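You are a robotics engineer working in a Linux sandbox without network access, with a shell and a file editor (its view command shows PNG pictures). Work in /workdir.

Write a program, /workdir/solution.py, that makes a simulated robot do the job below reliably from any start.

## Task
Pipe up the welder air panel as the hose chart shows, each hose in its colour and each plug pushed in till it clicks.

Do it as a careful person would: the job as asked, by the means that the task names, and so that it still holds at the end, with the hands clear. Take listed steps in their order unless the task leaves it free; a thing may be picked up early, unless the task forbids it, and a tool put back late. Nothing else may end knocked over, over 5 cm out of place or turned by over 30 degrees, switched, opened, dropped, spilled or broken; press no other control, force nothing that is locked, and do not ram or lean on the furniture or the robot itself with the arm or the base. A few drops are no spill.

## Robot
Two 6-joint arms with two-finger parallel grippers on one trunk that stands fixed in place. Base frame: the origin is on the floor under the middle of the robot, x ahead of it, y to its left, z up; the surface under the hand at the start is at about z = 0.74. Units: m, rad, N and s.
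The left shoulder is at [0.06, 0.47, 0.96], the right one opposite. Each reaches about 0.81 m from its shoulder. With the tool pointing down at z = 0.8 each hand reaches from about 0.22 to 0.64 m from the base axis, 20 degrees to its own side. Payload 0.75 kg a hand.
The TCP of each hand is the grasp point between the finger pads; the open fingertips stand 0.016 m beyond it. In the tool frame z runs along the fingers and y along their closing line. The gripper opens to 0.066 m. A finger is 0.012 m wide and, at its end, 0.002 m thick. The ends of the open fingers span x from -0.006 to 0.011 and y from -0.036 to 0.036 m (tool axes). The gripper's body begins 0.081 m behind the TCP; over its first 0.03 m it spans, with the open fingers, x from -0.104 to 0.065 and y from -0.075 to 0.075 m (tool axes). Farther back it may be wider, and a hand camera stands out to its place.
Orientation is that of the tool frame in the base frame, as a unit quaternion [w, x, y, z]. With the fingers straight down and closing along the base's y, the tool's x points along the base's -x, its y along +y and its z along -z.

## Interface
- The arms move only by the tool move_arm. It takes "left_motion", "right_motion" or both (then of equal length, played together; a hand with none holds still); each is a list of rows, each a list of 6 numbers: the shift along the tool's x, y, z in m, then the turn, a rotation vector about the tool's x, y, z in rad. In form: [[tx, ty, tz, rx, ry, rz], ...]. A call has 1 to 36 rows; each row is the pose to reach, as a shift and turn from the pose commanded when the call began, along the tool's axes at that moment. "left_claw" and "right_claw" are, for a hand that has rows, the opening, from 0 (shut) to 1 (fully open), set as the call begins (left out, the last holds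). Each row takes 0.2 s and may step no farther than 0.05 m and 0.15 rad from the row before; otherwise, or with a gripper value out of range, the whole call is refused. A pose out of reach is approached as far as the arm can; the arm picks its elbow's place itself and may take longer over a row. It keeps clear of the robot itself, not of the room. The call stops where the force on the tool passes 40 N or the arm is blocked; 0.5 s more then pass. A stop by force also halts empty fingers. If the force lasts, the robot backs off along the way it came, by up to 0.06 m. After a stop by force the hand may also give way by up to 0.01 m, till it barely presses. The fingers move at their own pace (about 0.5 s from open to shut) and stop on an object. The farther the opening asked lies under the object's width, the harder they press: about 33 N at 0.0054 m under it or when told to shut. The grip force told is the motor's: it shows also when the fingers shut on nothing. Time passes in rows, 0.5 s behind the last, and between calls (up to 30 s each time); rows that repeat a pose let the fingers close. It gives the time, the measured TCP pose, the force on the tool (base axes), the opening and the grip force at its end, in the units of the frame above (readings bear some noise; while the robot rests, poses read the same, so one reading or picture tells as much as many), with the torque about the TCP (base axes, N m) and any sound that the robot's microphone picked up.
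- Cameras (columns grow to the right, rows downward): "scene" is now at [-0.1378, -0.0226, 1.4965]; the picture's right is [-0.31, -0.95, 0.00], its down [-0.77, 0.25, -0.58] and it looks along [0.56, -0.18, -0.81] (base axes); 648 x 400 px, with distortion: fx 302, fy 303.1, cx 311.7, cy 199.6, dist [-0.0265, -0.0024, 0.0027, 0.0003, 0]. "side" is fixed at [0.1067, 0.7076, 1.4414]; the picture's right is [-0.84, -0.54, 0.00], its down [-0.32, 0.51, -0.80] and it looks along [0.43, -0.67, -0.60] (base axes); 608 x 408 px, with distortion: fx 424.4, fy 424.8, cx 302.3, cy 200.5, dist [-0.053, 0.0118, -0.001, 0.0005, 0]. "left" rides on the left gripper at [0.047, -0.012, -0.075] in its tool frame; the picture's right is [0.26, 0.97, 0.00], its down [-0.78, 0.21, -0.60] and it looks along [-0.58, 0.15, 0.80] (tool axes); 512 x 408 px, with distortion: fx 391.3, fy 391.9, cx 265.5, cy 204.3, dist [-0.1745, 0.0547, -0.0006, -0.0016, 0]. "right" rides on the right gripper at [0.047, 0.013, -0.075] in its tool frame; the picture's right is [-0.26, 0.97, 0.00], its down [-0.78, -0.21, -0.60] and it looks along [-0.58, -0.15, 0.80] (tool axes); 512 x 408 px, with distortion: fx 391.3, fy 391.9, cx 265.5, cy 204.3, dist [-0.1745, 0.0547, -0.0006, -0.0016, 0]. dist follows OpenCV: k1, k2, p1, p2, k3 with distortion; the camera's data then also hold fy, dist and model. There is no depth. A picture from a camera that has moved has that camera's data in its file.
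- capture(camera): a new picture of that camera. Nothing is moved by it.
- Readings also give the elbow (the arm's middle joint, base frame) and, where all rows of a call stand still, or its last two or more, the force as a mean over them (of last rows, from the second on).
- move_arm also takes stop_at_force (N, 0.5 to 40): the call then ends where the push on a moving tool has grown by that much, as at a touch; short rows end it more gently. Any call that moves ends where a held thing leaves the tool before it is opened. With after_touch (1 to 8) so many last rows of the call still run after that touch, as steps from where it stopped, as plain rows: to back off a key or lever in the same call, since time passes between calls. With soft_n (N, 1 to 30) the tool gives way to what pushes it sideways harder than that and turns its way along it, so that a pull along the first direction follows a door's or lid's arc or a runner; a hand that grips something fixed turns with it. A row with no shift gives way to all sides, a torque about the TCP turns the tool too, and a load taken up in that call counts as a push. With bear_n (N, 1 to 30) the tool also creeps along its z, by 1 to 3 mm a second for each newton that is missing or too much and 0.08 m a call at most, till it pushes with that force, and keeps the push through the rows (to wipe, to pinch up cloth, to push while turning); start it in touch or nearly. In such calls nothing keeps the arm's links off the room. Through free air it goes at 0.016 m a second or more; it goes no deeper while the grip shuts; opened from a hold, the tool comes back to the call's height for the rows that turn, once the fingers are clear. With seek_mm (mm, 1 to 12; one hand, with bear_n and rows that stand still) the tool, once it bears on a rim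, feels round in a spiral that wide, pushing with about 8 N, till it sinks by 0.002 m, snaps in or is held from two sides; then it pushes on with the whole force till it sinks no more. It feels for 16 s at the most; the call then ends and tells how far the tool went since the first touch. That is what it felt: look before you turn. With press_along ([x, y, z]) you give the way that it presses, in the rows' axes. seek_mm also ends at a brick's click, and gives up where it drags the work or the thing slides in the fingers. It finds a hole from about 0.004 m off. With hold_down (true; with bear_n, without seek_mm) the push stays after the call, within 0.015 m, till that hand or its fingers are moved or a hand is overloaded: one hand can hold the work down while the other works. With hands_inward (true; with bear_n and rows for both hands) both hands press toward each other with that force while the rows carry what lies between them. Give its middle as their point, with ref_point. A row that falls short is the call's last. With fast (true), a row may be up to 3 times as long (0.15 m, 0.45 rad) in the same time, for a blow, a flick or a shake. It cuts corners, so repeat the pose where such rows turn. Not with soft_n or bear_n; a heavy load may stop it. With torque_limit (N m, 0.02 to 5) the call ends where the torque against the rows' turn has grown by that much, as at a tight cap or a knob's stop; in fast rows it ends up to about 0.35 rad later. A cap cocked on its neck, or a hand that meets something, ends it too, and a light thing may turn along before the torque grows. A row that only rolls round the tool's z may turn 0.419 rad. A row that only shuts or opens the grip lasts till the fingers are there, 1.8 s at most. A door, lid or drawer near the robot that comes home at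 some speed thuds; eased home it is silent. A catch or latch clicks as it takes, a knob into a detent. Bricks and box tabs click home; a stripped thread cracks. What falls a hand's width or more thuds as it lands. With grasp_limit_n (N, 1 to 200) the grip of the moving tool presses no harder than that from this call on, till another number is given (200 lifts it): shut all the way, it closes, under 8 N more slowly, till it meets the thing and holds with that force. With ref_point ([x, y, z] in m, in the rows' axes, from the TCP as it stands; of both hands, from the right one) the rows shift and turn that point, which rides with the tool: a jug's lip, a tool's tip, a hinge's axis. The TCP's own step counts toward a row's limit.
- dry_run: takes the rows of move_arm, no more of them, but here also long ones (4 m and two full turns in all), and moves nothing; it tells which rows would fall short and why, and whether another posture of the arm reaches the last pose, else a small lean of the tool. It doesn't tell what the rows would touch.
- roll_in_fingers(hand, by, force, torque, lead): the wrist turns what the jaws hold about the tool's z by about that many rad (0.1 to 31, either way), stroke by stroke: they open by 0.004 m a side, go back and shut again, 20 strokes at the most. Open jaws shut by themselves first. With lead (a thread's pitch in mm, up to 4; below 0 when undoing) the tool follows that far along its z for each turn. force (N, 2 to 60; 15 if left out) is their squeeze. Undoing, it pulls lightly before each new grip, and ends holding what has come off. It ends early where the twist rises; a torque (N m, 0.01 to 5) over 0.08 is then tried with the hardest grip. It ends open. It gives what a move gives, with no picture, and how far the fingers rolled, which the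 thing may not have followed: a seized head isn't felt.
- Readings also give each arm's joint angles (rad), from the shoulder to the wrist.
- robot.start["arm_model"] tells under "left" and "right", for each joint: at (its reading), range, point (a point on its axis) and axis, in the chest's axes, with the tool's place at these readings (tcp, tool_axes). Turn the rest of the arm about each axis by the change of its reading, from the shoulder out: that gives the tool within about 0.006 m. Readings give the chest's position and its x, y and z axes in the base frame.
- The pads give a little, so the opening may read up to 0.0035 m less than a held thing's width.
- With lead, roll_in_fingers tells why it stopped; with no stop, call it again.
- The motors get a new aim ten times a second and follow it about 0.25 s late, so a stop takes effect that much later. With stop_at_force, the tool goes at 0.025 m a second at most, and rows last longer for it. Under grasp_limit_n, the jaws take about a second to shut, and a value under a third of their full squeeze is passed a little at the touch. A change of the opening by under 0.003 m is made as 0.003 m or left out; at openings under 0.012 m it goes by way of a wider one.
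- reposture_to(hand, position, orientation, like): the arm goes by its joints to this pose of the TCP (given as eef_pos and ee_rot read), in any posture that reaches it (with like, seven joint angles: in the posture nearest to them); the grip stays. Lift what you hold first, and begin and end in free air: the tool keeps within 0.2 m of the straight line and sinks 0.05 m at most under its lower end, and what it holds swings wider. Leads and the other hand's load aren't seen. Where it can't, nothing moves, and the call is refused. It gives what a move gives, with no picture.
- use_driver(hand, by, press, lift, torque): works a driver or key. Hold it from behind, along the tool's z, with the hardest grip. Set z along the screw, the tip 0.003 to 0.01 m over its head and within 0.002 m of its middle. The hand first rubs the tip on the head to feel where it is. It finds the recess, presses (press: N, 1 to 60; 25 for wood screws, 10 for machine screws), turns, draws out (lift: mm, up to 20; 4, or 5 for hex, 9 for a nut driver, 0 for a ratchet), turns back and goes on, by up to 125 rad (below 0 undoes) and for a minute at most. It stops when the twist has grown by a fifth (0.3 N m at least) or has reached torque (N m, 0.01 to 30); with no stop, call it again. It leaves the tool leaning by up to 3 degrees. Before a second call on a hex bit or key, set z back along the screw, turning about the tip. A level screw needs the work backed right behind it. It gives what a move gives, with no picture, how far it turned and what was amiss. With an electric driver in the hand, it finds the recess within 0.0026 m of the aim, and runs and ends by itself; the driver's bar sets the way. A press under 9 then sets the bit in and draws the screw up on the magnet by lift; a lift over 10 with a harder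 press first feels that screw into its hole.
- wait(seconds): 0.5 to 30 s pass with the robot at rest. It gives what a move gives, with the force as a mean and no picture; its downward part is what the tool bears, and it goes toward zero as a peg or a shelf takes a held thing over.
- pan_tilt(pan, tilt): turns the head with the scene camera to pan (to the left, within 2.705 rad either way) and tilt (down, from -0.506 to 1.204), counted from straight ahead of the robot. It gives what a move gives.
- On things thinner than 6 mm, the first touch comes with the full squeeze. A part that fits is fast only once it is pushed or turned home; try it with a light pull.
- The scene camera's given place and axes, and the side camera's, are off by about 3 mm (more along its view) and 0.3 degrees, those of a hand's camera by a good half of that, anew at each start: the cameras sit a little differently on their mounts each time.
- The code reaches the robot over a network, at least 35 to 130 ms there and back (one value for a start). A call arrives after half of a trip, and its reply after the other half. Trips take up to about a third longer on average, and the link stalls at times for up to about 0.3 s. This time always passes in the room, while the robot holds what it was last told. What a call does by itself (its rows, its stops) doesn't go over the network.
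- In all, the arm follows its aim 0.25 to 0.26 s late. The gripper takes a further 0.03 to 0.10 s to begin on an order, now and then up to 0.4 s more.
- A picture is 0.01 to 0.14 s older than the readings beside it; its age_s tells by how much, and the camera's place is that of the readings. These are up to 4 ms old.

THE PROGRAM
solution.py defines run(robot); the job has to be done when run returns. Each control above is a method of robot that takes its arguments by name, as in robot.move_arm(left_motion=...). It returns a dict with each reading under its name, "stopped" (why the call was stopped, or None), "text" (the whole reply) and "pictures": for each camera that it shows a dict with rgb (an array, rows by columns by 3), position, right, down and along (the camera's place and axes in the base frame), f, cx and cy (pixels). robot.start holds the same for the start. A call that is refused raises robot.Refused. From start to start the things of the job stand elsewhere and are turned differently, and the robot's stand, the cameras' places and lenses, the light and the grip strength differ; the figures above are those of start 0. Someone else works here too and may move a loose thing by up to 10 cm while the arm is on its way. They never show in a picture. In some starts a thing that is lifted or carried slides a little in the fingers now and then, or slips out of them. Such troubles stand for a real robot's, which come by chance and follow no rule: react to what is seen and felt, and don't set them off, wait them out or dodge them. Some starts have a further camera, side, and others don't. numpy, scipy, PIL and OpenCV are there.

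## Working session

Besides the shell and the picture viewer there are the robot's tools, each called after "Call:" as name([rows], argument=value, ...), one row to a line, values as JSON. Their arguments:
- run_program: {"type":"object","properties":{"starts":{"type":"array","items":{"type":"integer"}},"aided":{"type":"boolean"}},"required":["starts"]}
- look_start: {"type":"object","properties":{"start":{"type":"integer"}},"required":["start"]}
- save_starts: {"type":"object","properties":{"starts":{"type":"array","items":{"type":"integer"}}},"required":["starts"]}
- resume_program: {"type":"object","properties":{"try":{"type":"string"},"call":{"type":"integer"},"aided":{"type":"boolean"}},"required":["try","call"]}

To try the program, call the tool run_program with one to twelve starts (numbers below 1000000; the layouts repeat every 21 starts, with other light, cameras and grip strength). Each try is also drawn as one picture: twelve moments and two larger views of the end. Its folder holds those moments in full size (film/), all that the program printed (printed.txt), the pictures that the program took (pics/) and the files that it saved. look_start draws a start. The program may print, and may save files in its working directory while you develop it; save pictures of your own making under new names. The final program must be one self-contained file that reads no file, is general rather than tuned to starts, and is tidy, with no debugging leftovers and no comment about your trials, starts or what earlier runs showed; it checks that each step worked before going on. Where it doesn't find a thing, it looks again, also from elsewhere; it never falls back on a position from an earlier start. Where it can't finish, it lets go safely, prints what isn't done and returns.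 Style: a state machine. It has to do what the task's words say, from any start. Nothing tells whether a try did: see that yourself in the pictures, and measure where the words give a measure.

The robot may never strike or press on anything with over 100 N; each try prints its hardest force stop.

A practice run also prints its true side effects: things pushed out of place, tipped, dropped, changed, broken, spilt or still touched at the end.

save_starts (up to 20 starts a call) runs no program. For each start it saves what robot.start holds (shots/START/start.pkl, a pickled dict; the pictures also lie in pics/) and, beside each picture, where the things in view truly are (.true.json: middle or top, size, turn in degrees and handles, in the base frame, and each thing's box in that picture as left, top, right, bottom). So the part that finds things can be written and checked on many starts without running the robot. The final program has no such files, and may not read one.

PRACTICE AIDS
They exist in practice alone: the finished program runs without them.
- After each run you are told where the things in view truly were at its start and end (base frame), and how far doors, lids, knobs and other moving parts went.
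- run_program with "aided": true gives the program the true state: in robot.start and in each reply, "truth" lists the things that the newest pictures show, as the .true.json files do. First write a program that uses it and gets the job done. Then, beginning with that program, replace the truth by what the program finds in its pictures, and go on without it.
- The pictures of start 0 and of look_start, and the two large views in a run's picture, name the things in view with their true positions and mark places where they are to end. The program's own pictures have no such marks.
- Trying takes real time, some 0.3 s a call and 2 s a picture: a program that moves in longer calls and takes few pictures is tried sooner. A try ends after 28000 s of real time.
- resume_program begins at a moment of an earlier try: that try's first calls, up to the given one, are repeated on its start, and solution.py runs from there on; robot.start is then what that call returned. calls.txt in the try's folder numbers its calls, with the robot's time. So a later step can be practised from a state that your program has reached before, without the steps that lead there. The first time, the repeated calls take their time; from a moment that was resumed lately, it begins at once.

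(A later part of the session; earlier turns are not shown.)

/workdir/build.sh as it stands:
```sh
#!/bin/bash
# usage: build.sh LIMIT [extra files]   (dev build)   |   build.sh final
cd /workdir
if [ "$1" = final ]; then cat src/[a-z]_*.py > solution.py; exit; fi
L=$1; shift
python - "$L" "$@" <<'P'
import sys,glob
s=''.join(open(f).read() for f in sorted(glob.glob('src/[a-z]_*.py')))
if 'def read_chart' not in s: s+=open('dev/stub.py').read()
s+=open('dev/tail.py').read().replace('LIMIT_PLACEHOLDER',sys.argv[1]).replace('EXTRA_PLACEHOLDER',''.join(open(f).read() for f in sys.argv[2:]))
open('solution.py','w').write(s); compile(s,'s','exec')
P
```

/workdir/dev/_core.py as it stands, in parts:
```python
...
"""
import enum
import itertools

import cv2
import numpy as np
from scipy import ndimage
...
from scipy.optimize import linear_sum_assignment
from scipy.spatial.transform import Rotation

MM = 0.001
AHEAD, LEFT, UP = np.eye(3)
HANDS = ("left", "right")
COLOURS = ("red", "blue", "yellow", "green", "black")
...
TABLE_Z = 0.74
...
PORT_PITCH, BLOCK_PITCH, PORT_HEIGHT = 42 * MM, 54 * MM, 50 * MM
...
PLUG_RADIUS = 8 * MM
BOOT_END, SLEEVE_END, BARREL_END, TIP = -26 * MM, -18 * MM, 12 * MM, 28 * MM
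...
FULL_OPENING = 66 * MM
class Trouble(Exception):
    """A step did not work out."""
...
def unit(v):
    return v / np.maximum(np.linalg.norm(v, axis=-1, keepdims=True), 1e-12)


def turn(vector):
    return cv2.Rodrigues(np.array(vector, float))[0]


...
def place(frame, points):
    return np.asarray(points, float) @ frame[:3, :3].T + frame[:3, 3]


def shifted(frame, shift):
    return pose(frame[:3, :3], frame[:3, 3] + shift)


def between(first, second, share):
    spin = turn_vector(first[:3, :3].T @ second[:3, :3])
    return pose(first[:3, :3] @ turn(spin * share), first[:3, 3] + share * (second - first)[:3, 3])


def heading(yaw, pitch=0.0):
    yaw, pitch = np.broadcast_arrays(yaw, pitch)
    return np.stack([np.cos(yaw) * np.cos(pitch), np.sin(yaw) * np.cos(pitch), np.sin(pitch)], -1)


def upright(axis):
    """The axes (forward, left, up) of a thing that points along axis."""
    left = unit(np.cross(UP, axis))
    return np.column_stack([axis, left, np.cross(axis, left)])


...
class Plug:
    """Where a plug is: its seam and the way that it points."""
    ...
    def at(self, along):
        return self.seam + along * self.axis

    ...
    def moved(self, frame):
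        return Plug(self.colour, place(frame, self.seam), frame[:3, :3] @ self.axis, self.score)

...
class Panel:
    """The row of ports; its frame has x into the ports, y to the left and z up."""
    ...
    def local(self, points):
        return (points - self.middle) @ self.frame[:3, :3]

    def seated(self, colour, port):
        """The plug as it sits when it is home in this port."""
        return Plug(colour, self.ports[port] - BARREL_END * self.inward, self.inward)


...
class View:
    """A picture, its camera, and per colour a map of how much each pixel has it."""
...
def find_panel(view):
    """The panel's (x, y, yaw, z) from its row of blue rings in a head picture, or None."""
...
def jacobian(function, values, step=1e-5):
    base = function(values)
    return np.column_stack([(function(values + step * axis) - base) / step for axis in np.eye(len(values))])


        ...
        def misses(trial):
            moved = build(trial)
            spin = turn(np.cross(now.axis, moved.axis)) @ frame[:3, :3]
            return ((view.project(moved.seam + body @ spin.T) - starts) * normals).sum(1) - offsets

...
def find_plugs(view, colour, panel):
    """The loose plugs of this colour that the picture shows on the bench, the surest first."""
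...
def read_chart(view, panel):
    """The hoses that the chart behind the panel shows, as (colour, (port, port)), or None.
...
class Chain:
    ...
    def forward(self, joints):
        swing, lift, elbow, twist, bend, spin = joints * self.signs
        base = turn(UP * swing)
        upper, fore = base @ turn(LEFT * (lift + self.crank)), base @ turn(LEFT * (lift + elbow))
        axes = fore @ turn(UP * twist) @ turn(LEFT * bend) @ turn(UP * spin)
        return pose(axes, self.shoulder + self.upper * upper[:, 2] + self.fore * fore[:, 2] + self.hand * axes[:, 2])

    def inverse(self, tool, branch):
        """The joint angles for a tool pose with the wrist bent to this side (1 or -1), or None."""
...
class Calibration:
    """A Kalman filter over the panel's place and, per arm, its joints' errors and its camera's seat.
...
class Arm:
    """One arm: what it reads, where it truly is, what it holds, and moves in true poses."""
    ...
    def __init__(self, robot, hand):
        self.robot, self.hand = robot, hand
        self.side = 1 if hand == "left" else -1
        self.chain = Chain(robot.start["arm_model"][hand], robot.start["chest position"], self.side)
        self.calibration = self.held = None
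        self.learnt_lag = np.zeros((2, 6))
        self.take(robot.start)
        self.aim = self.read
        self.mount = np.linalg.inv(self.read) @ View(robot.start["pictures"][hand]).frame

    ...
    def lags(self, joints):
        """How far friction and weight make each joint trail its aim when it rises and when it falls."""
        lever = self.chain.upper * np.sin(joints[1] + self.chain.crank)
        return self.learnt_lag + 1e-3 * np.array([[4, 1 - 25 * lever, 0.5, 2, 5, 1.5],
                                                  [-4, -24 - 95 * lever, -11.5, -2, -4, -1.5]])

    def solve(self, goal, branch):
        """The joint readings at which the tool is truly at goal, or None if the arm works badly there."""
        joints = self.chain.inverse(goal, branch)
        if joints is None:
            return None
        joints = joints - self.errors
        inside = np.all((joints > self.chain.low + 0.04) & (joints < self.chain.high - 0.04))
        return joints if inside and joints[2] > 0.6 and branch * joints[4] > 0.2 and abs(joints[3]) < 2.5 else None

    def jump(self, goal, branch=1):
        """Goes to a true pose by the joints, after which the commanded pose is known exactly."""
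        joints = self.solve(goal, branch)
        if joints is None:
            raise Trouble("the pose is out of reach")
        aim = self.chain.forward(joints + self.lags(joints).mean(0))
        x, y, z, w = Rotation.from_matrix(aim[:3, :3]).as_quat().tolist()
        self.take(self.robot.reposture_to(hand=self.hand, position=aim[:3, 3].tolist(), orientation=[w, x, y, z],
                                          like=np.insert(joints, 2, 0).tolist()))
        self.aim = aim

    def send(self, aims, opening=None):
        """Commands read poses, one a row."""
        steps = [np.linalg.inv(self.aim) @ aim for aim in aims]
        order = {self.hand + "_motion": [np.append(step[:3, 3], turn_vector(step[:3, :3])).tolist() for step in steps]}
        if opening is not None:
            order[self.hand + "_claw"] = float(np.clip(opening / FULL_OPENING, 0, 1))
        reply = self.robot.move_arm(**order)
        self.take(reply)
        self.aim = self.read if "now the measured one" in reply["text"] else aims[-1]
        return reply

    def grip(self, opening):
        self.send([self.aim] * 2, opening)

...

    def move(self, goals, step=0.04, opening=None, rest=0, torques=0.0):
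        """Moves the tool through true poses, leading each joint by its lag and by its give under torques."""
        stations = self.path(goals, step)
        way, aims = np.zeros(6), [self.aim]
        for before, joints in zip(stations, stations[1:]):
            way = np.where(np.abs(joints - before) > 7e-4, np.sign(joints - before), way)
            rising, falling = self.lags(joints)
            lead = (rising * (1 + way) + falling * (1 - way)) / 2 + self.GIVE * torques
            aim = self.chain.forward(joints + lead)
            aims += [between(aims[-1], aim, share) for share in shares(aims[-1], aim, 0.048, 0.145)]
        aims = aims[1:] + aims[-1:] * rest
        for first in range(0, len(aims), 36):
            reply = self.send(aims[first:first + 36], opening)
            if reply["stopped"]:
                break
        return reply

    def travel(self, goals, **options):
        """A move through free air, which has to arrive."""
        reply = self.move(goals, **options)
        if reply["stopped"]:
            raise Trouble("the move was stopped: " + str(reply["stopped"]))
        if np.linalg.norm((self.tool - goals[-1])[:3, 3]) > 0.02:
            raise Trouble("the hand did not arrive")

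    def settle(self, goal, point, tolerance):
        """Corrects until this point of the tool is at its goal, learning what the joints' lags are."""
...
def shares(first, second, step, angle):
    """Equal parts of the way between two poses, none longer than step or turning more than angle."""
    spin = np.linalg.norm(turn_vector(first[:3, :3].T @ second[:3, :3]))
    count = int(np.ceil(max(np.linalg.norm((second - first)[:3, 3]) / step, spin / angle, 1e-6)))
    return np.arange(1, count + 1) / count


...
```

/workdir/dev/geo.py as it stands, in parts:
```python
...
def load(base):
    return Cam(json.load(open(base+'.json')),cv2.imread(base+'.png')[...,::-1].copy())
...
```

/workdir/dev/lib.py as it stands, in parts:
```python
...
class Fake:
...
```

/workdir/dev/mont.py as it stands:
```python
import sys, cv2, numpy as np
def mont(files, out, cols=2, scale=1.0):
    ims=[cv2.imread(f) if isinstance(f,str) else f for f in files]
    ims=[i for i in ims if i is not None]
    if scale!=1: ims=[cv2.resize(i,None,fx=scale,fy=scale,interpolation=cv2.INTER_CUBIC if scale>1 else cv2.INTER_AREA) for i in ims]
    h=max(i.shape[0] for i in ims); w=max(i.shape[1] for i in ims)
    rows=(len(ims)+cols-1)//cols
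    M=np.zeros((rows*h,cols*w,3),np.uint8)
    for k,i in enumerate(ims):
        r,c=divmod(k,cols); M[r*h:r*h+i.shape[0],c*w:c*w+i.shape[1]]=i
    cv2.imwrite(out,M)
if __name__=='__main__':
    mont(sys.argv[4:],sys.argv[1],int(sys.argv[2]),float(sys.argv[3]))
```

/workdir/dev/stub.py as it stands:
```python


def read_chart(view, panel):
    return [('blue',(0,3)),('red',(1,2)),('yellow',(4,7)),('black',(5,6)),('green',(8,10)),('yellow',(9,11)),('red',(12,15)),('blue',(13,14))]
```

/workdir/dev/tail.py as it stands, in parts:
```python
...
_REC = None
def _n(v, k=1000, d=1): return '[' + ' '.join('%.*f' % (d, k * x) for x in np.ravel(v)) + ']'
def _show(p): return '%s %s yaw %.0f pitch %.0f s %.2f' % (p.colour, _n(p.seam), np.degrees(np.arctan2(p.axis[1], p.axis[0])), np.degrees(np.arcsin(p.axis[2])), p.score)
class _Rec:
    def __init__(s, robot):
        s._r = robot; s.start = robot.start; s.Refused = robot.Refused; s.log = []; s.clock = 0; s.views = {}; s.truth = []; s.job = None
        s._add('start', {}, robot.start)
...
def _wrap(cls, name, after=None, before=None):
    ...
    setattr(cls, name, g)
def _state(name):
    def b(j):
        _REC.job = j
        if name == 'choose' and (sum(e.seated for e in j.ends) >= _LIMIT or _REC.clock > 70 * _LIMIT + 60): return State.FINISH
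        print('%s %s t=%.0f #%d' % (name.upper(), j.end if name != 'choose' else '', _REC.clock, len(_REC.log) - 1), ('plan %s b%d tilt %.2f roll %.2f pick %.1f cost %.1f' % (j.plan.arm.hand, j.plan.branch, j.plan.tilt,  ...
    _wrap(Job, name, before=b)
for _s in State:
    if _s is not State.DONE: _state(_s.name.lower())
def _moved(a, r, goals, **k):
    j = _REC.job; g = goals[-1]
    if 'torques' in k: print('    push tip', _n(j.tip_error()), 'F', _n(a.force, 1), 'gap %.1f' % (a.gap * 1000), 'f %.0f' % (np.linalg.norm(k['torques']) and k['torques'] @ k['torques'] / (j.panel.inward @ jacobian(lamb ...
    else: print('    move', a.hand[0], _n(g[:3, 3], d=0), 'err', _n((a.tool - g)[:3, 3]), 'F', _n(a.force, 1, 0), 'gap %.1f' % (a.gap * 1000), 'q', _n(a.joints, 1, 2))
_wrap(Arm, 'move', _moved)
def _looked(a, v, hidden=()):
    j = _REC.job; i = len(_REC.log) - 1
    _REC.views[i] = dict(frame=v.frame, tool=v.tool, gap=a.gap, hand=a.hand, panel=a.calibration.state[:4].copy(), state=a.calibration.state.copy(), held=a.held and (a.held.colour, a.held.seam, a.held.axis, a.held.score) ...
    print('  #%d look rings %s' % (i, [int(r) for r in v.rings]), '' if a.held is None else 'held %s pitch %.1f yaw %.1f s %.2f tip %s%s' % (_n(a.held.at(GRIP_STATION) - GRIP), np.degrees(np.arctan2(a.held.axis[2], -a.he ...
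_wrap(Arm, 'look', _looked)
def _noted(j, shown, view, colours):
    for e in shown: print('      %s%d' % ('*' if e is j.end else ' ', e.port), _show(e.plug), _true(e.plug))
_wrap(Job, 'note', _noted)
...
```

```bash
cd /workdir; cat > src/d_plan.py <<'E'
# ---------------------------------------------------------------- planning a grasp

# The point of a plug's axis by which it is held, and where that lies in tool axes.
GRIP_STATION, GRIP = -7 * MM, np.array([2 * MM, 0, 12.4 * MM])
# The fingers' opening around a plug, the same in a tight spot, and what it reads when they press on the sleeve.
GRIP_OPENING, TIGHT_OPENING, GRIP_GAP = 27 * MM, 21 * MM, 14.5 * MM
SEATED_DEPTH = TIP - BARREL_END
# The height of a plug's axis as it lies on the bench, as it is carried, and when its hose hangs clear of the others.
REST_Z, CARRY_Z, HANG_Z = TABLE_Z + PLUG_RADIUS, TABLE_Z + 85 * MM, TABLE_Z + 0.3
RIGID = 2.0


def hold(axis, tilt, roll=0.0):
    """The tool's axes over a thing that points along axis, the fingers leaning forward by tilt."""
    return upright(axis) @ turn([roll, 0, 0]) @ turn([0, -tilt, 0]) @ np.diag([-1.0, 1, -1])


def backed(tool, distance):
    return shifted(tool, -distance * tool[:3, 2])


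def grip_pose(plug, tilt, roll=0.0, skew=0.0):
    axes = turn(UP * skew) @ hold(plug.axis, tilt, roll)
    return pose(axes, plug.at(GRIP_STATION) - axes @ GRIP)


def port_pose(panel, port, held, depth, roll):
    """The tool's pose that has the held plug on the port's axis, its tip this deep inside."""
    axes = panel.frame[:3, :3] @ turn([roll, 0, 0]) @ held.axes().T
    return pose(axes, panel.ports[port] + depth * panel.inward - axes @ held.at(TIP))


def park_pose(arm):
    return pose(hold(AHEAD, 0), (0.30, 0.47 * arm.side, 0.97))


def raised(arm, tool, height, branch):
    """The tool's pose at this height, drawn toward the shoulder as far as the arm's reach demands."""
    high = shifted(tool, (height - tool[2, 3]) * UP)
    toward = unit((arm.chain.shoulder - high[:3, 3]) * [1, 1, 0])
    options = [shifted(high, distance * toward) for distance in np.arange(0, 0.13, 0.01)]
    return next((option for option in options if arm.solve(option, branch) is not None), tool)


def view_pose(arm, point, distance):
    """An easy pose from which the hand's camera sees a point from this distance, after what it costs."""
    sight = place(arm.mount, distance * unit(np.array([0, -0.16, 1])))
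    options = []
    for tilt, roll in itertools.product((-0.2, 0, 0.2), np.linspace(-0.45, 0.45, 7)):
        axes = hold(AHEAD, tilt, roll)
        tool = pose(axes, point - axes @ sight)
        options.append((strain(arm, [tool], 1) + (tilt / 0.2) ** 2 + (roll / 0.3) ** 2, tool))
    return min(options, key=lambda option: option[0])


def strain(arm, tools, branch):
    """How awkward the worst of these poses is for the arm."""
    worst = 0.0
    for tool in tools:
        joints = arm.solve(tool, branch)
        if joints is None:
            return np.inf
        excess = [(0.55 - abs(joints[4])) / 0.12, (1.15 - joints[2]) / 0.22, (abs(joints[3]) - 1.7) / 0.4,
                  (abs(joints[5]) - 2.4) / 0.3, (joints[1] - 1.05) / 0.08, (joints[2] - 2.6) / 0.15]
        worst = max(worst, np.sum(np.maximum(excess, 0) ** 2))
    return worst


def balls(points, radius, weight):
    """Obstacles as rows of (x, y, z, radius, how bad a touch is)."""
    return np.column_stack([points, np.tile([radius, weight], (len(points), 1))])


def panel_balls(panel):
    profile = [(0, -0.03), (0, -0.015), (0, 0), (0, 0.015), (0, 0.03), (0, 0.048), (0.008, 0.065), (0.008, 0.083),
               (0.008, 0.1), (0.03, 0.1), (0.06, 0.1), (0.13, 0.15), (0.13, 0.2), (0.13, 0.25)]
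    points = [(x, y, z) for x, z in profile for y in np.arange(-0.385, 0.386, 0.007)]
    return balls(place(panel.frame, points), 0.0, RIGID)


def plug_balls(plug, seated):
    body = balls([plug.at(along * MM) for along in (-15, -8, 0, 8)], PLUG_RADIUS, RIGID if seated else 0.3)
    lengths = np.arange(-24, -120, -6) * MM
    strand = plug.seam + lengths[:, None] * plug.axis
    strand[:, 2] = np.maximum(strand[:, 2] - 5 * (lengths - BOOT_END) ** 2, TABLE_Z + 3 * MM)
    return np.vstack([body, balls(strand, 3.5 * MM, 0.15)])


def crowding(tool, opening, obstacles):
    """How badly the gripper meets the obstacles when it closes on a plug from this opening."""
    x, y, z = ((obstacles[:, :3] - tool[:3, 3]) @ tool[:3, :3]).T
    y, rise = np.abs(y), np.clip((17 * MM - z) / (67 * MM), 0, 1.5)
    fingers = np.max([-3 * MM - 19 * MM * rise - x, x - 7 * MM - 13 * MM * rise, z - 17 * MM,
                      y - opening / 2 - 1.5 * MM - 28.5 * MM * rise], axis=0)
    body = np.max([-0.104 - x, x - 0.065, y - 0.075, z + 0.081], axis=0)
    clearance = np.minimum(fingers, body) - obstacles[:, 3]
    if np.any((clearance < -MM) & (obstacles[:, 4] >= RIGID)):
        return np.inf
    return np.max(obstacles[:, 4] * (np.maximum(4 * MM - clearance, 0) / (2.5 * MM)) ** 2, initial=0)


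def plan_insertion(arm, branch, held, panel, port, obstacles):
    """The best roll about the port's axis with which to push the held plug in, after its cost."""
    options = []
    for roll in np.linspace(-0.48, 0.48, 9):
        ready, home = (port_pose(panel, port, held, depth, roll) for depth in (-0.03, SEATED_DEPTH))
        cost = strain(arm, [ready, home, backed(home, 0.04)], branch) + (roll / 0.25) ** 2
        options.append((cost + crowding(home, TIGHT_OPENING, obstacles) if cost < np.inf else cost, roll))
    return min(options)


class Grasp(typing.NamedTuple):
    """A way to take a plug; skew turns the fingers from its heading, and they turn it along as they close."""

    cost: float
    arm: Arm
    branch: int
    tilt: float
    roll: float
    skew: float
    opening: float

    def pose(self, plug):
        return grip_pose(plug, self.tilt, self.roll, self.skew)


def plan_grasps(arms, plug, panel, port, obstacles):
    """The ways to take the plug, each costed together with pushing it into its port."""
    lying = plug.seam[2] < TABLE_Z + 3 * PLUG_RADIUS
    rolls = np.linspace(-1, 1, 5) * (0.16 if lying else 0.48)
    nearby = obstacles[np.linalg.norm(obstacles[:, :2] - plug.seam[:2], axis=1) < 0.2]
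    grasps = []
    for arm, branch, tilt in itertools.product(arms, (1, -1), np.arange(0.25, 0.86, 0.1)):
        held = plug.moved(np.linalg.inv(grip_pose(plug, tilt)))
        insertion = min(plan_insertion(arm, branch, held, panel, port, obstacles)[0], 20)
        for roll, skew in itertools.product(rolls, (0, -0.2, 0.2, -0.4, 0.4, -0.6, 0.6)):
            tool = grip_pose(plug, tilt, roll, skew)
            cost = insertion + strain(arm, [tool, backed(tool, 0.04), shifted(tool, 0.07 * UP)], branch)
            cost += ((tilt - 0.55) / 0.25) ** 2 + (branch < 0) + (roll / rolls[-1]) ** 2 + (skew / 0.15) ** 2
            if cost < np.inf:
                for opening in (GRIP_OPENING, TIGHT_OPENING):
                    extra = crowding(tool, opening + 0.025 * abs(skew), nearby) + 1.5 * (opening < GRIP_OPENING)
                    grasps.append(Grasp(cost + extra, arm, branch, tilt, roll, skew, opening + 0.025 * abs(skew)))
    return [grasp for grasp in grasps if grasp.cost < np.inf]


# ---------------------------------------------------------------- planning the order

# A hose's length from seam to seam, and how far beside the held plug the other one lands when it is let down.
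HOSE_LENGTH, HOSE_SPREAD = 0.45, 60 * MM


class End:
    """One end of a hose: the port that it is meant for, and where its plug is thought to be."""

    def __init__(self, colour, port, panel):
        self.colour, self.port, self.partner = colour, port, None
        self.plug = Plug(colour, np.append(panel.ports[port, :2] - 0.12 * panel.inward[:2], REST_Z), panel.inward)
        self.seated, self.lost, self.fresh, self.setbacks = False, True, False, 0

    def __str__(self):
        return f"{self.colour} plug for port {self.port + 1}"


def course(first, second):
    """Points of the bench over which the hose with these two plugs runs."""
    leg = (HOSE_LENGTH - np.linalg.norm(first.seam - second.seam)) / 2
    corners = [first.at(TIP), first.at(-leg), second.at(-leg), second.at(TIP)]
    return np.vstack([np.linspace(start, stop, 40) for start, stop in zip(corners, corners[1:])])[:, :2]


def cover(plug, points, back=BOOT_END):
    """From 0 to 1, how much a hose along these points is in the way of the plug."""
    body = np.linspace(plug.at(back), plug.at(TIP), 12)[:, :2]
    return np.clip((0.034 - cdist(body, points).min()) / 0.026, 0, 1) ** 2


def stretch(arms, plug, panel, port):
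    """How awkward it is for the better arm to bring the plug to the port."""
    return min([12] + [strain(arm, [grip_pose(each, tilt) for each in (plug, panel.seated(plug.colour, port))], branch)
                       for arm in arms for tilt in (0.35, 0.55, 0.75) for branch in (1, -1)])


class Route:
    """A way to begin a hose: which end goes into which port, and how far aside of it the hose is let down."""

    def __init__(self, end, port, aside, panel, arms):
        self.end, self.port, self.aside = end, port, aside
        self.other_port = end.port + end.partner.port - port
        side = np.sign((end.partner.plug.seam - end.plug.seam) @ upright(end.plug.axis)[:, 1])
        seam = panel.ports[port] + (side * HOSE_SPREAD + aside) * panel.left - 0.032 * panel.inward
        self.landing = Plug(end.colour, np.append(seam[:2], REST_Z), panel.inward)
        crossed = side * (port - self.other_port) < 0
        self.cost = (stretch(arms, end.plug, panel, port) + stretch(arms, self.landing, panel, self.other_port)
                     + 2 * crossed + (aside / 0.02) ** 2 + 3 * end.setbacks + 2 * end.lost)

    def hindrance(self, points, piped):
        """What it adds to the cost that another hose runs along these points."""
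        tangled = cdist(course(self.end.plug, self.end.partner.plug), points).min() < 5 * MM
        landing = 14 * cover(self.landing, points) if piped else 4 * cover(self.landing, points, -0.09)
        return 8 * cover(self.end.plug, points) + landing + (2 if piped else 1) * tangled


def plan_order(ends, panel, arms):
    """The route that begins the cheapest order in which to pipe up the hoses that are not yet begun."""
    hoses = [(end, end.partner) for end in ends if end.port < end.partner.port]
    courses = [[course(*[panel.seated(end.colour, end.port) if piped or end.seated else end.plug for end in hose])
                for piped in (False, True)] for hose in hoses]
    tables = {}
    for index, hose in enumerate(hoses):
        routes = [Route(end, each.port, aside * MM, panel, arms) for end in hose for each in hose
                  for aside in (-24, -12, 0, 12, 24) if not (end.seated or end.partner.seated)]
        if routes:
            tables[index] = routes, np.array([[[route.hindrance(courses[other][piped], piped) * (other != index)
                                                for piped in (0, 1)] for other in range(len(hoses))] for route in routes])

    @functools.cache
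    def best(waiting):
        options = [] if waiting else [(0, None)]
        for index in waiting:
            routes, table = tables[index]
            costs = sum(table[:, other, int(other not in waiting)] for other in range(len(hoses)))
            costs = costs + [route.cost for route in routes]
            options.append((costs.min() + 0.97 * best(waiting - {index})[0], routes[costs.argmin()]))
        return min(options, key=lambda option: option[0])

    return best(frozenset(tables))[1]


E
python - <<'E'
s=open('src/a_base.py').read()
s=s.replace("import enum\nimport itertools\n","import enum\nimport functools\nimport itertools\nimport typing\n").replace("from scipy.spatial.transform","from scipy.spatial.distance import cdist\nfrom scipy.spatial.transform")
open('src/a_base.py','w').write(s)
s=open('src/c_arm.py').read()
s=s.replace("""        self.aim = self.read
        self.mount""","""        self.aim, self.astray = self.read, True
        self.mount""")
s=s.replace("""        self.aim = aim

    def send""","""        self.aim, self.astray = aim, False

    def send""")
s=s.replace("""        self.aim = self.read if "now the measured one" in reply["text"] else aims[-1]
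        return reply
""","""        self.aim = aims[-1]
        if "now the measured one" in reply["text"]:
            self.aim, self.astray = self.chain.forward(self.joints + self.lags(self.joints).mean(0)), True
        return reply

    @property
    def lead(self):
        \"\"\"How far each joint's aim is ahead of it now.\"\"\"
        return self.chain.inverse(self.aim, self.branch) - self.joints

    def slide(self, goal, lead):
        \"\"\"One short step to a true pose with this lead, which is exact while no joint turns back.\"\"\"
        joints = self.chain.inverse(goal, self.branch)
        if joints is None:
            raise Trouble("the pose is out of reach")
        aim = self.chain.forward(joints - self.errors + lead)
        return self.send([between(self.aim, aim, share) for share in shares(self.aim, aim, 0.02, 0.1)])
""")
s=s.replace("""    def move(self, goals, step=0.04, opening=None, rest=0, torques=0.0):
        \"\"\"Moves the tool through true poses, leading each joint by its lag and by its give under torques.\"\"\"""","""    def move(self, goals, step=0.04, opening=None, rest=0):
        \"\"\"Moves the tool through true poses, leading each joint by its lag.\"\"\"""")
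s=s.replace("""            lead = (rising * (1 + way) + falling * (1 - way)) / 2 + self.GIVE * torques
            aim = self.chain.forward(joints + lead)
""","""            aim = self.chain.forward(joints + (rising * (1 + way) + falling * (1 - way)) / 2)
""")
s=s.replace("""    def solve(self""","""    def give(self, force, point):
        \"\"\"How far each joint gives way when this point of the tool presses with this force.\"\"\"
        return self.GIVE * (force @ jacobian(lambda joints: place(self.chain.forward(joints), point), self.joints + self.errors))

    def solve(self""")
open('src/c_arm.py','w').write(s)
E
cat > src/e_job.py <<'E'
# ---------------------------------------------------------------- the job

class State(enum.Enum):
    SURVEY = enum.auto()
    CHOOSE = enum.auto()
    FIND = enum.auto()
    APPROACH = enum.auto()
    GRASP = enum.auto()
    CARRY = enum.auto()
    ALIGN = enum.auto()
    PUSH = enum.auto()
    RELEASE = enum.auto()
    SET_DOWN = enum.auto()
    RECOVER = enum.auto()
    FINISH = enum.auto()
    DONE = enum.auto()


class Job:
    """The state machine: each state is a method that gives the next state."""

    PATIENCE = 6
    # Where the tip is aimed, as (left, up) from the hole's middle, after so many misses.
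    AIMS = MM * np.array([[0, 0], [0, 0], [0, 1], [0, -1], [1, 0], [-1, 0]])

    def __init__(self, robot):
        self.robot = robot
        self.arms = [Arm(robot, hand) for hand in HANDS]
        self.calibration = self.arm = self.end = self.route = self.plan = None
        self.ends, self.roll, self.misses = [], 0.0, 0
        self.chance = np.random.default_rng(0)

    def run(self):
        state = State.SURVEY
        while state is not State.DONE:
            try:
                state = getattr(self, state.name.lower())()
            except (Trouble, self.robot.Refused) as trouble:
                print(f"{state.name.lower()}, {self.end or 'panel'}: {trouble}")
                state = {State.SURVEY: State.FINISH, State.RECOVER: State.FINISH,
                         State.FINISH: State.DONE}.get(state, State.RECOVER)

    # ---- what is known

    @property
    def panel(self):
        return self.calibration.panel

    def seated_plugs(self):
        return [self.panel.seated(end.colour, end.port) for end in self.ends if end.seated]

    def obstacles(self):
        """All that the hand has to keep clear of while it works on the present end."""
        rows = [panel_balls(self.panel)] + [plug_balls(plug, True) for plug in self.seated_plugs()]
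        return np.vstack(rows + [plug_balls(end.plug, False) for end in self.ends
                                 if not (end.seated or end.lost or end is self.end)])

    def look(self):
        return self.arm.look(self.seated_plugs())

    def note(self, view, colours=COLOURS):
        """Matches the plugs in a picture to the loose ends; gives the ends that it shows."""
        shown = []
        for colour in colours:
            ends = [end for end in self.ends if end.colour == colour and not end.seated]
            plugs = find_plugs(view, colour, self.panel) if ends else []
            if plugs:
                gains = np.array([[plug.score - 0.45 - np.sum((plug.seam - end.plug.seam) ** 2) / (0.6 if end.lost else 0.06)
                                   for end in ends] for plug in plugs]).clip(0)
                for row, column in zip(*linear_sum_assignment(gains, maximize=True)):
                    if gains[row, column] > 0:
                        end = ends[column]
                        end.plug, end.lost, end.fresh = plugs[row], False, True
                        shown.append(end)
        return shown

    def tip_error(self):
        """Where the held plug's tip is from its port, as (inward, left, up)."""
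        panel = self.panel
        return panel.local(place(self.arm.tool, self.arm.held.at(TIP))) - panel.local(panel.ports[self.end.port])

    def glide(self, depth):
        """Where the tip should be from its port at this depth.

        It comes in on a slope, from above and from the robot's middle, so that no joint has to turn back.
        """
        slope = 0.22 * max(-depth - 3 * MM, 0)
        return np.append(depth, self.AIMS[self.misses] + [-self.arm.side * slope, slope])

    def glide_pose(self, depth):
        tool = port_pose(self.panel, self.end.port, self.arm.held, 0, self.roll)
        return shifted(tool, self.panel.frame[:3, :3] @ self.glide(depth))

    def check_hold(self):
        if abs(self.arm.gap - GRIP_GAP) > 2 * MM:
            raise Trouble("the plug has slipped from the fingers")

    # ---- moves

    def reach(self, goal, branch=1, opening=None):
        """Takes the empty hand to a pose high over the hoses."""
        if self.arm.branch != branch or self.arm.astray:
            self.arm.jump(goal, branch)
        self.arm.travel([goal], opening=opening)

    def use(self, arm):
        """Makes this the working arm, with the other one out of its way."""
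        if self.arm not in (None, arm):
            self.reach(park_pose(self.arm))
        self.arm = arm

    def view(self, point, distance, arms=None):
        """Looks at a point of the bench from above; gives the ends that this shows."""
        options = [(*view_pose(arm, point, distance), arm) for arm in arms or self.arms]
        cost, goal, arm = min(options, key=lambda option: option[0] + 3 * (option[2] is not self.arm))
        if cost == np.inf:
            return []
        self.use(arm)
        self.reach(goal, opening=FULL_OPENING)
        return self.note(self.look())

    def creep(self, depth):
        """Takes the held plug's tip a short step along its glide."""
        shift = self.panel.frame[:3, :3] @ (self.glide(depth) - self.tip_error())
        if self.arm.slide(shifted(self.arm.tool, shift), self.arm.lead)["stopped"]:
            raise Trouble("the plug was stopped on its way to the port")

    def withdraw(self):
        """Draws the open hand out along its fingers and up."""
        arm = self.arm
        clear = backed(arm.tool, 0.035)
        high = raised(arm, shifted(clear, -0.015 * self.panel.inward), max(0.87, clear[2, 3]), arm.branch)
        arm.travel([clear, high], step=0.025)

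    # ---- states

    def survey(self):
        """Finds the panel, reads the chart and looks over the hoses."""
        for arm in self.arms:
            arm.jump(park_pose(arm))
        for pan, tilt in ((0.0, 0.78), (-0.1, 0.68), (0.1, 0.6), (0.0, 0.86)):
            self.robot.pan_tilt(pan=pan, tilt=tilt)
            view = View(self.robot.capture(camera="scene")["pictures"]["scene"])
            panel = find_panel(view)
            chart = None if panel is None else read_chart(view, Panel(*panel))
            if chart:
                break
        else:
            raise Trouble("the panel or its chart was not found")
        self.calibration = Calibration(panel)
        for colour, ports in chart:
            first, second = (End(colour, port, self.panel) for port in ports)
            first.partner, second.partner = second, first
            self.ends += [first, second]
        for arm in self.arms[::-1]:
            arm.calibration = self.calibration
            for sideways in (0.36, 0.2, 0.05):
                self.view(place(self.panel.frame, (-0.12, arm.side * sideways, -PORT_HEIGHT)), 0.3, [arm])
        return State.CHOOSE

    def choose(self):
        """Picks the next end: that of a hose that is half done, else the first of the best order."""
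        ends = [end for end in self.ends if not end.seated]
        if not ends or max(end.setbacks for end in ends) > self.PATIENCE:
            return State.FINISH
        begun = [end for end in ends if end.partner.seated]
        if begun:
            self.end = begun[0]
        else:
            self.route = route = plan_order(self.ends, self.panel, self.arms)
            self.end = route.end
            self.end.port, self.end.partner.port = route.port, route.other_port
        return State.APPROACH if self.end.fresh else State.FIND

    def find(self):
        """Looks for the plug where it was last seen, then around there, then along the bench."""
        end, spot = self.end, self.end.plug.seam
        if end in self.view(spot, 0.24):
            return State.CHOOSE
        end.lost = True
        around = [spot + (back, sideways, 0) for back, sideways in ((-0.05, 0.07), (-0.05, -0.07), (-0.14, 0))]
        along = [place(self.panel.frame, (-0.14, sideways, -PORT_HEIGHT)) for sideways in np.linspace(-0.45, 0.45, 6)]
        for point in around + sorted(along, key=lambda point: np.linalg.norm(point - spot))[:3]:
            if end in self.view(point, 0.28):
                return State.CHOOSE
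        raise Trouble("the plug was not found")

    def approach(self):
        """Plans the grasp, brings the hand close and measures the plug from there."""
        end = self.end
        grasps = plan_grasps(self.arms, end.plug, self.panel, end.port, self.obstacles())
        if not grasps:
            raise Trouble("the plug cannot be taken where it lies")
        whims = 2 * min(end.setbacks, 2) * self.chance.random(len(grasps))
        self.plan = plan = grasps[np.argmin([grasp.cost + (grasp.arm is not self.arm) for grasp in grasps] + whims)]
        self.use(plan.arm)
        arm, before = plan.arm, end.plug
        near = backed(plan.pose(end.plug), 0.04)
        high = raised(arm, near, near[2, 3] + 0.05, plan.branch)
        if arm.astray or arm.branch != plan.branch or np.linalg.norm((arm.tool - near)[:2, 3]) > 0.15:
            self.reach(raised(arm, high, high[2, 3] + 0.04, plan.branch), plan.branch)
        arm.travel([high, near] if arm.tool[2, 3] > high[2, 3] else [near], opening=plan.opening + 12 * MM)
        self.note(self.look(), [end.colour])
        if np.linalg.norm(end.plug.seam - before.seam) < 8 * MM and end.plug.axis @ before.axis > 0.97:
            return State.GRASP
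        raise Trouble("the plug is not where it was")

    def grasp(self):
        """Goes down along the fingers and closes them on the plug's sleeve."""
        arm, plug = self.arm, self.end.plug
        for end in self.ends:
            end.fresh = False
        goal = self.plan.pose(plug)
        arm.travel([backed(goal, 0.02), backed(goal, 0.004), goal], step=0.016, opening=self.plan.opening, rest=1)
        arm.settle(goal, GRIP, 1.8 * MM)
        arm.grip(0)
        if abs(arm.gap - GRIP_GAP) > 0.8 * MM:
            raise Trouble(f"the fingers closed to {arm.gap / MM:.1f} mm, which is not the sleeve alone")
        held = plug.moved(np.linalg.inv(arm.tool))
        axis = unit(held.axis * [1, 0, 1])
        arm.held = Plug(plug.colour, held.at(GRIP_STATION) * [1, 0, 1] - GRIP_STATION * axis, axis)
        return State.CARRY

    def carry(self):
        """Lifts the plug over the hoses and brings it in front of its port.

        A first plug goes so high that its hose hangs free, and comes down where its other plug lands well.
        """
        arm, end, panel = self.arm, self.end, self.panel
        cost, self.roll = plan_insertion(arm, arm.branch, arm.held, panel, end.port, self.obstacles())
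        if cost > 25:
            return State.SET_DOWN
        self.misses = 0
        tip = place(arm.tool, arm.held.at(TIP))
        lifted = shifted(arm.tool, (CARRY_Z - tip[2]) * UP - max(panel.local(tip)[0] + 0.02, 0) * panel.inward)
        ready = self.glide_pose(-0.028)
        over = shifted(ready, (CARRY_Z - panel.middle[2]) * UP - 0.01 * panel.inward)
        goals = [lifted, over]
        if not end.partner.seated:
            end.partner.plug = self.route.landing
            down = shifted(over, self.route.aside * panel.left - 0.005 * panel.inward)
            goals = [lifted, raised(arm, lifted, HANG_Z, arm.branch),
                     raised(arm, shifted(down, -0.03 * panel.inward), HANG_Z, arm.branch), down]
        arm.travel(goals + [ready], step=0.03)
        self.check_hold()
        self.look()
        return State.ALIGN

    def align(self):
        """Runs the plug's tip up to the hole, steered by a picture that shows both."""
        arm = self.arm
        arm.travel([self.glide_pose(-0.032), self.glide_pose(-0.018)], step=0.012)
        for depth in (-13, -9):
            self.creep(depth * MM)
        self.check_hold()
        self.look()
        for depth in (-6, -3.5, -1):
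            self.creep(depth * MM)
        return State.PUSH

    def push(self):
        """Pushes along the port's axis, harder each time that the plug stays put, until it clicks."""
        arm, panel, force = self.arm, self.panel, 0.0
        lead, error = arm.lead, self.tip_error()
        origin = shifted(arm.tool, panel.frame[:3, :3] @ (self.glide(0) - error))
        depth = error[0]
        while force < 36 and depth < 0.03:
            reply = arm.slide(shifted(origin, (depth + 3 * MM) * panel.inward),
                              lead + arm.give(force * panel.inward, arm.held.at(TIP)))
            if "snap" in reply["text"] or "click" in reply["text"]:
                self.end.seated = True
                return State.RELEASE
            before, depth = depth, self.tip_error()[0]
            if reply["stopped"] or (depth < 3 * MM and force >= 6):
                break
            if depth - before < 2 * MM:
                force += 3
        self.misses += 1
        if self.misses == len(self.AIMS):
            raise Trouble("the plug did not click")
        arm.move([arm.tool])
        return State.ALIGN

    def release(self):
        """Stops pushing, lets go and draws back."""
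        self.arm.move([self.arm.tool])
        self.arm.held = None
        self.arm.grip(GRIP_OPENING - 3 * MM)
        self.withdraw()
        return State.CHOOSE

    def set_down(self):
        """Lays the held plug on the bench, pointing at the panel, nearer to its port."""
        arm, end, panel = self.arm, self.end, self.panel
        end.setbacks += 1
        obstacles, options = self.obstacles(), []
        for back, sideways in itertools.product((0.05, 0.07, 0.1, 0.13), np.arange(-0.2, 0.21, 0.01)):
            seam = panel.ports[end.port] - back * panel.inward + sideways * panel.left
            plug = Plug(end.colour, np.append(seam[:2], REST_Z), panel.inward)
            axes = upright(plug.axis) @ arm.held.axes().T
            tool = pose(axes, plug.seam + MM * UP - axes @ arm.held.seam)
            cost = strain(arm, [tool, shifted(tool, 0.07 * UP)], arm.branch) + crowding(tool, 0.03, obstacles)
            options.append((cost + (sideways / 0.05) ** 2 + ((back - 0.07) / 0.04) ** 2, plug, tool))
        _, end.plug, tool = min(options, key=lambda option: option[0])
        tip = place(arm.tool, arm.held.at(TIP))
        out = shifted(arm.tool, -max(panel.local(tip)[0] + 0.02, 0) * panel.inward)
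        arm.travel([out, shifted(out, (CARRY_Z - tip[2]) * UP), shifted(tool, (CARRY_Z - REST_Z) * UP), tool], step=0.025)
        arm.held = None
        arm.grip(GRIP_OPENING)
        self.withdraw()
        return State.CHOOSE

    def recover(self):
        """After a setback: lays down what is still held, and clears the hand."""
        arm = self.arm
        if arm.held is not None and arm.gap > 8 * MM:
            try:
                return self.set_down()
            except Trouble:
                pass
        self.end.setbacks += 1
        self.end.fresh, arm.held = False, None
        arm.move([arm.tool], opening=max(arm.gap + 4 * MM, GRIP_OPENING), rest=1)
        self.withdraw()
        return State.CHOOSE

    def finish(self):
        """Parks the hands and tells what is left undone."""
        for end in self.ends:
            if not end.seated:
                print(f"Not done: the {end} is not plugged in.")
        if not self.ends:
            print("Not done: no hose is plugged in.")
        if self.arm is not None:
            self.reach(park_pose(self.arm), opening=FULL_OPENING)
        return State.DONE


def run(robot):
    Job(robot).run()
E
python - <<'E'
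s=open('dev/tail.py').read()
a=s.index("def _state(name):"); b=s.index("def _looked(")
s=s[:a]+'''def _state(name):
    def b(j):
        _REC.job = j
        if name == 'choose' and (sum(e.seated for e in j.ends) >= _LIMIT or _REC.clock > 45 * _LIMIT + 60): return State.FINISH
        p = j.plan
        print('%s %s t=%.0f #%d' % (name.upper(), '%s%d' % (j.end.colour, j.end.port) if name != 'choose' and j.end else '', _REC.clock, len(_REC.log) - 1), ('%s b%d tilt %.2f roll %.2f skew %.1f open %.0f cost %.1f at %s%s' % (p.arm.hand[0], p.branch, p.tilt, p.roll, p.skew, p.opening * 1000, p.cost, _loc(j.end.plug), '' if j.end.partner.seated else ' land %s' % _loc(j.route.landing))) if name == 'grasp' else 'roll %.2f' % j.roll if name == 'align' else '')
    _wrap(Job, name, before=b)
def _loc(p): return '%s/%.0f/%.0f s%.2f' % (_n(_REC.job.panel.local(p.seam) + [0, 0, PORT_HEIGHT], d=0), np.degrees(np.arctan2(p.axis[1], p.axis[0])), np.degrees(np.arcsin(p.axis[2])), p.score)
for _s in State:
    if _s is not State.DONE: _state(_s.name.lower())
def _moved(a, r, goals, **k):
    g = goals[-1]
    print('    move', a.hand[0], _n(g[:3, 3], d=0), 'err', _n((a.tool - g)[:3, 3]), 'F', _n(a.force, 1, 0), 'gap %.1f' % (a.gap * 1000), 'q', _n(a.joints, 1, 2))
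_wrap(Arm, 'move', _moved)
def _gave(a, r, force, point): _REC.f = np.linalg.norm(force)
_wrap(Arm, 'give', _gave)
def _slid(a, r, goal, lead):
    print('    push tip', _n(_REC.job.tip_error()), 'F', _n(a.force, 1), 'gap %.1f' % (a.gap * 1000), 'f %s' % ('%.0f' % _REC.f if _REC.f is not None else '-')); _REC.f = None
_wrap(Arm, 'slide', _slid)
'''+s[b:]
s=s.replace("s.job = None","s.job = None; s.f = None").replace("def _noted(j, shown, view, colours):","def _noted(j, shown, view, colours=None):").replace("e.port), _show(e.plug), _true","e.port), e.colour, _loc(e.plug), _true")
open('dev/tail.py','w').write(s)
E
cat > dev/o1.py <<'E'
from lib import *
import _core
for s in range(0,20,2):
    st=pickle.load(open('/workdir/shots/%d/start.pkl'%s,'rb')); arms=[Arm(Fake(st),h) for h in HANDS]
    P=Panel(*find_panel(View(st['pictures']['scene']))); ends=[]
    rng=np.random.default_rng(s)
    for (c,ports),y in zip([('red',(1,2)),('blue',(0,3)),('yellow',(4,7)),('green',(8,10)),('black',(5,6)),('red',(12,15)),('yellow',(9,11)),('blue',(13,14))],np.arange(0.37,-0.4,-0.106)):
        a,b=(End(c,p,P) for p in ports); a.partner,b.partner=b,a; ends+=[a,b]; ax=heading(rng.normal()*0.15); m=np.array([rng.uniform(0.37,0.5),P.middle[1]+y+rng.normal()*0.01,REST_Z])
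        for e,sg in ((a,1),(b,-1)): e.plug=Plug(c,m+sg*0.024*upright(ax)[:,1],ax); e.lost=False
    out=[]; t=time.time()
    for k in range(8):
        r=plan_order(ends,P,arms); e=r.end; cr=r.port!=e.port
        out.append('%s%d%s(%d;%.0f)'%(e.colour[:3],r.port,'x' if cr else '',P.local(r.landing.seam)[1]*1000,r.cost)); e.port,e.partner.port=r.port,r.other_port; e.seated=e.partner.seated=True
    print(s,'%.3f'%P.middle[1],' '.join(out),'%.1fs'%(time.time()-t))
t=time.time(); g=plan_grasps(arms,ends[4].plug,P,4,panel_balls(P)); print(len(g),min(g,key=lambda g:g.cost),time.time()-t)
E
cd dev; python o1.py
```

```text
0 0.003 yel4(123;1) bla6(122;0) yel11(-99;1) blu3(273;1) red12(-273;0) blu14(-249;4) red1(248;4) gre8(-92;7) 4.3s
2 -0.099 bla6(123;1) yel9(-110;1) blu3(273;1) red1(249;1) red12(-261;4) gre10(-32;1) yel4(87;2) blu14(-249;9) 4.3s
4 0.097 yel4(123;3) bla6(123;0) yel11(-87;2) blu13(-315;0) red12(-285;0) blu3(273;7) gre8(-104;2) red1(249;9) 4.4s
6 -0.049 blu3(273;0) bla6(111;7) yel11(-87;3) red12(-273;2) gre10(-32;1) blu14(-249;7) red1(249;2) yel7(93;4) 4.5s
8 -0.099 red12x(-153;6) gre10(-56;0) yel4(99;1) blu3(273;0) bla6(123;1) yel11(-87;3) red1(249;3) blu14(-249;8) 4.5s
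10 -0.001 blu3(272;1) red12(-273;1) gre10(-56;2) yel7(81;0) red1(249;4) bla5(56;2) yel11(-87;2) blu14(-249;4) 4.5s
12 -0.095 blu3(272;0) bla6(111;1) yel9x(-2;2) red1(249;1) red12(-261;7) gre10(-32;1) yel4(87;2) blu14(-249;9) 4.5s
14 -0.092 bla6(110;1) yel9(-110;1) red12(-261;5) gre10(-32;1) yel4(87;2) blu3(273;2) red1(249;1) blu14(-249;8) 4.4s
16 0.055 gre8(-92;0) yel7(81;0) red12x(-153;2) bla6(122;1) yel9(-146;1) blu14(-249;1) blu0(291;4) red1(249;5) 4.5s
18 0.045 red12(-261;0) gre8(-92;1) yel7(81;0) blu3(273;4) bla6(123;5) yel9(-146;2) blu14(-249;2) red1(249;6) 4.4s
624 Grasp(cost=np.float64(1.257720985553437), arm=<_core.Arm object at 0x7f8067506f90>, branch=1, tilt=np.float64(0.35), roll=np.float64(0.08), skew=0, opening=0.027) 0.2167818546295166
```

```bash
cd /workdir; ./build.sh 16
```

```text
(no output)
```

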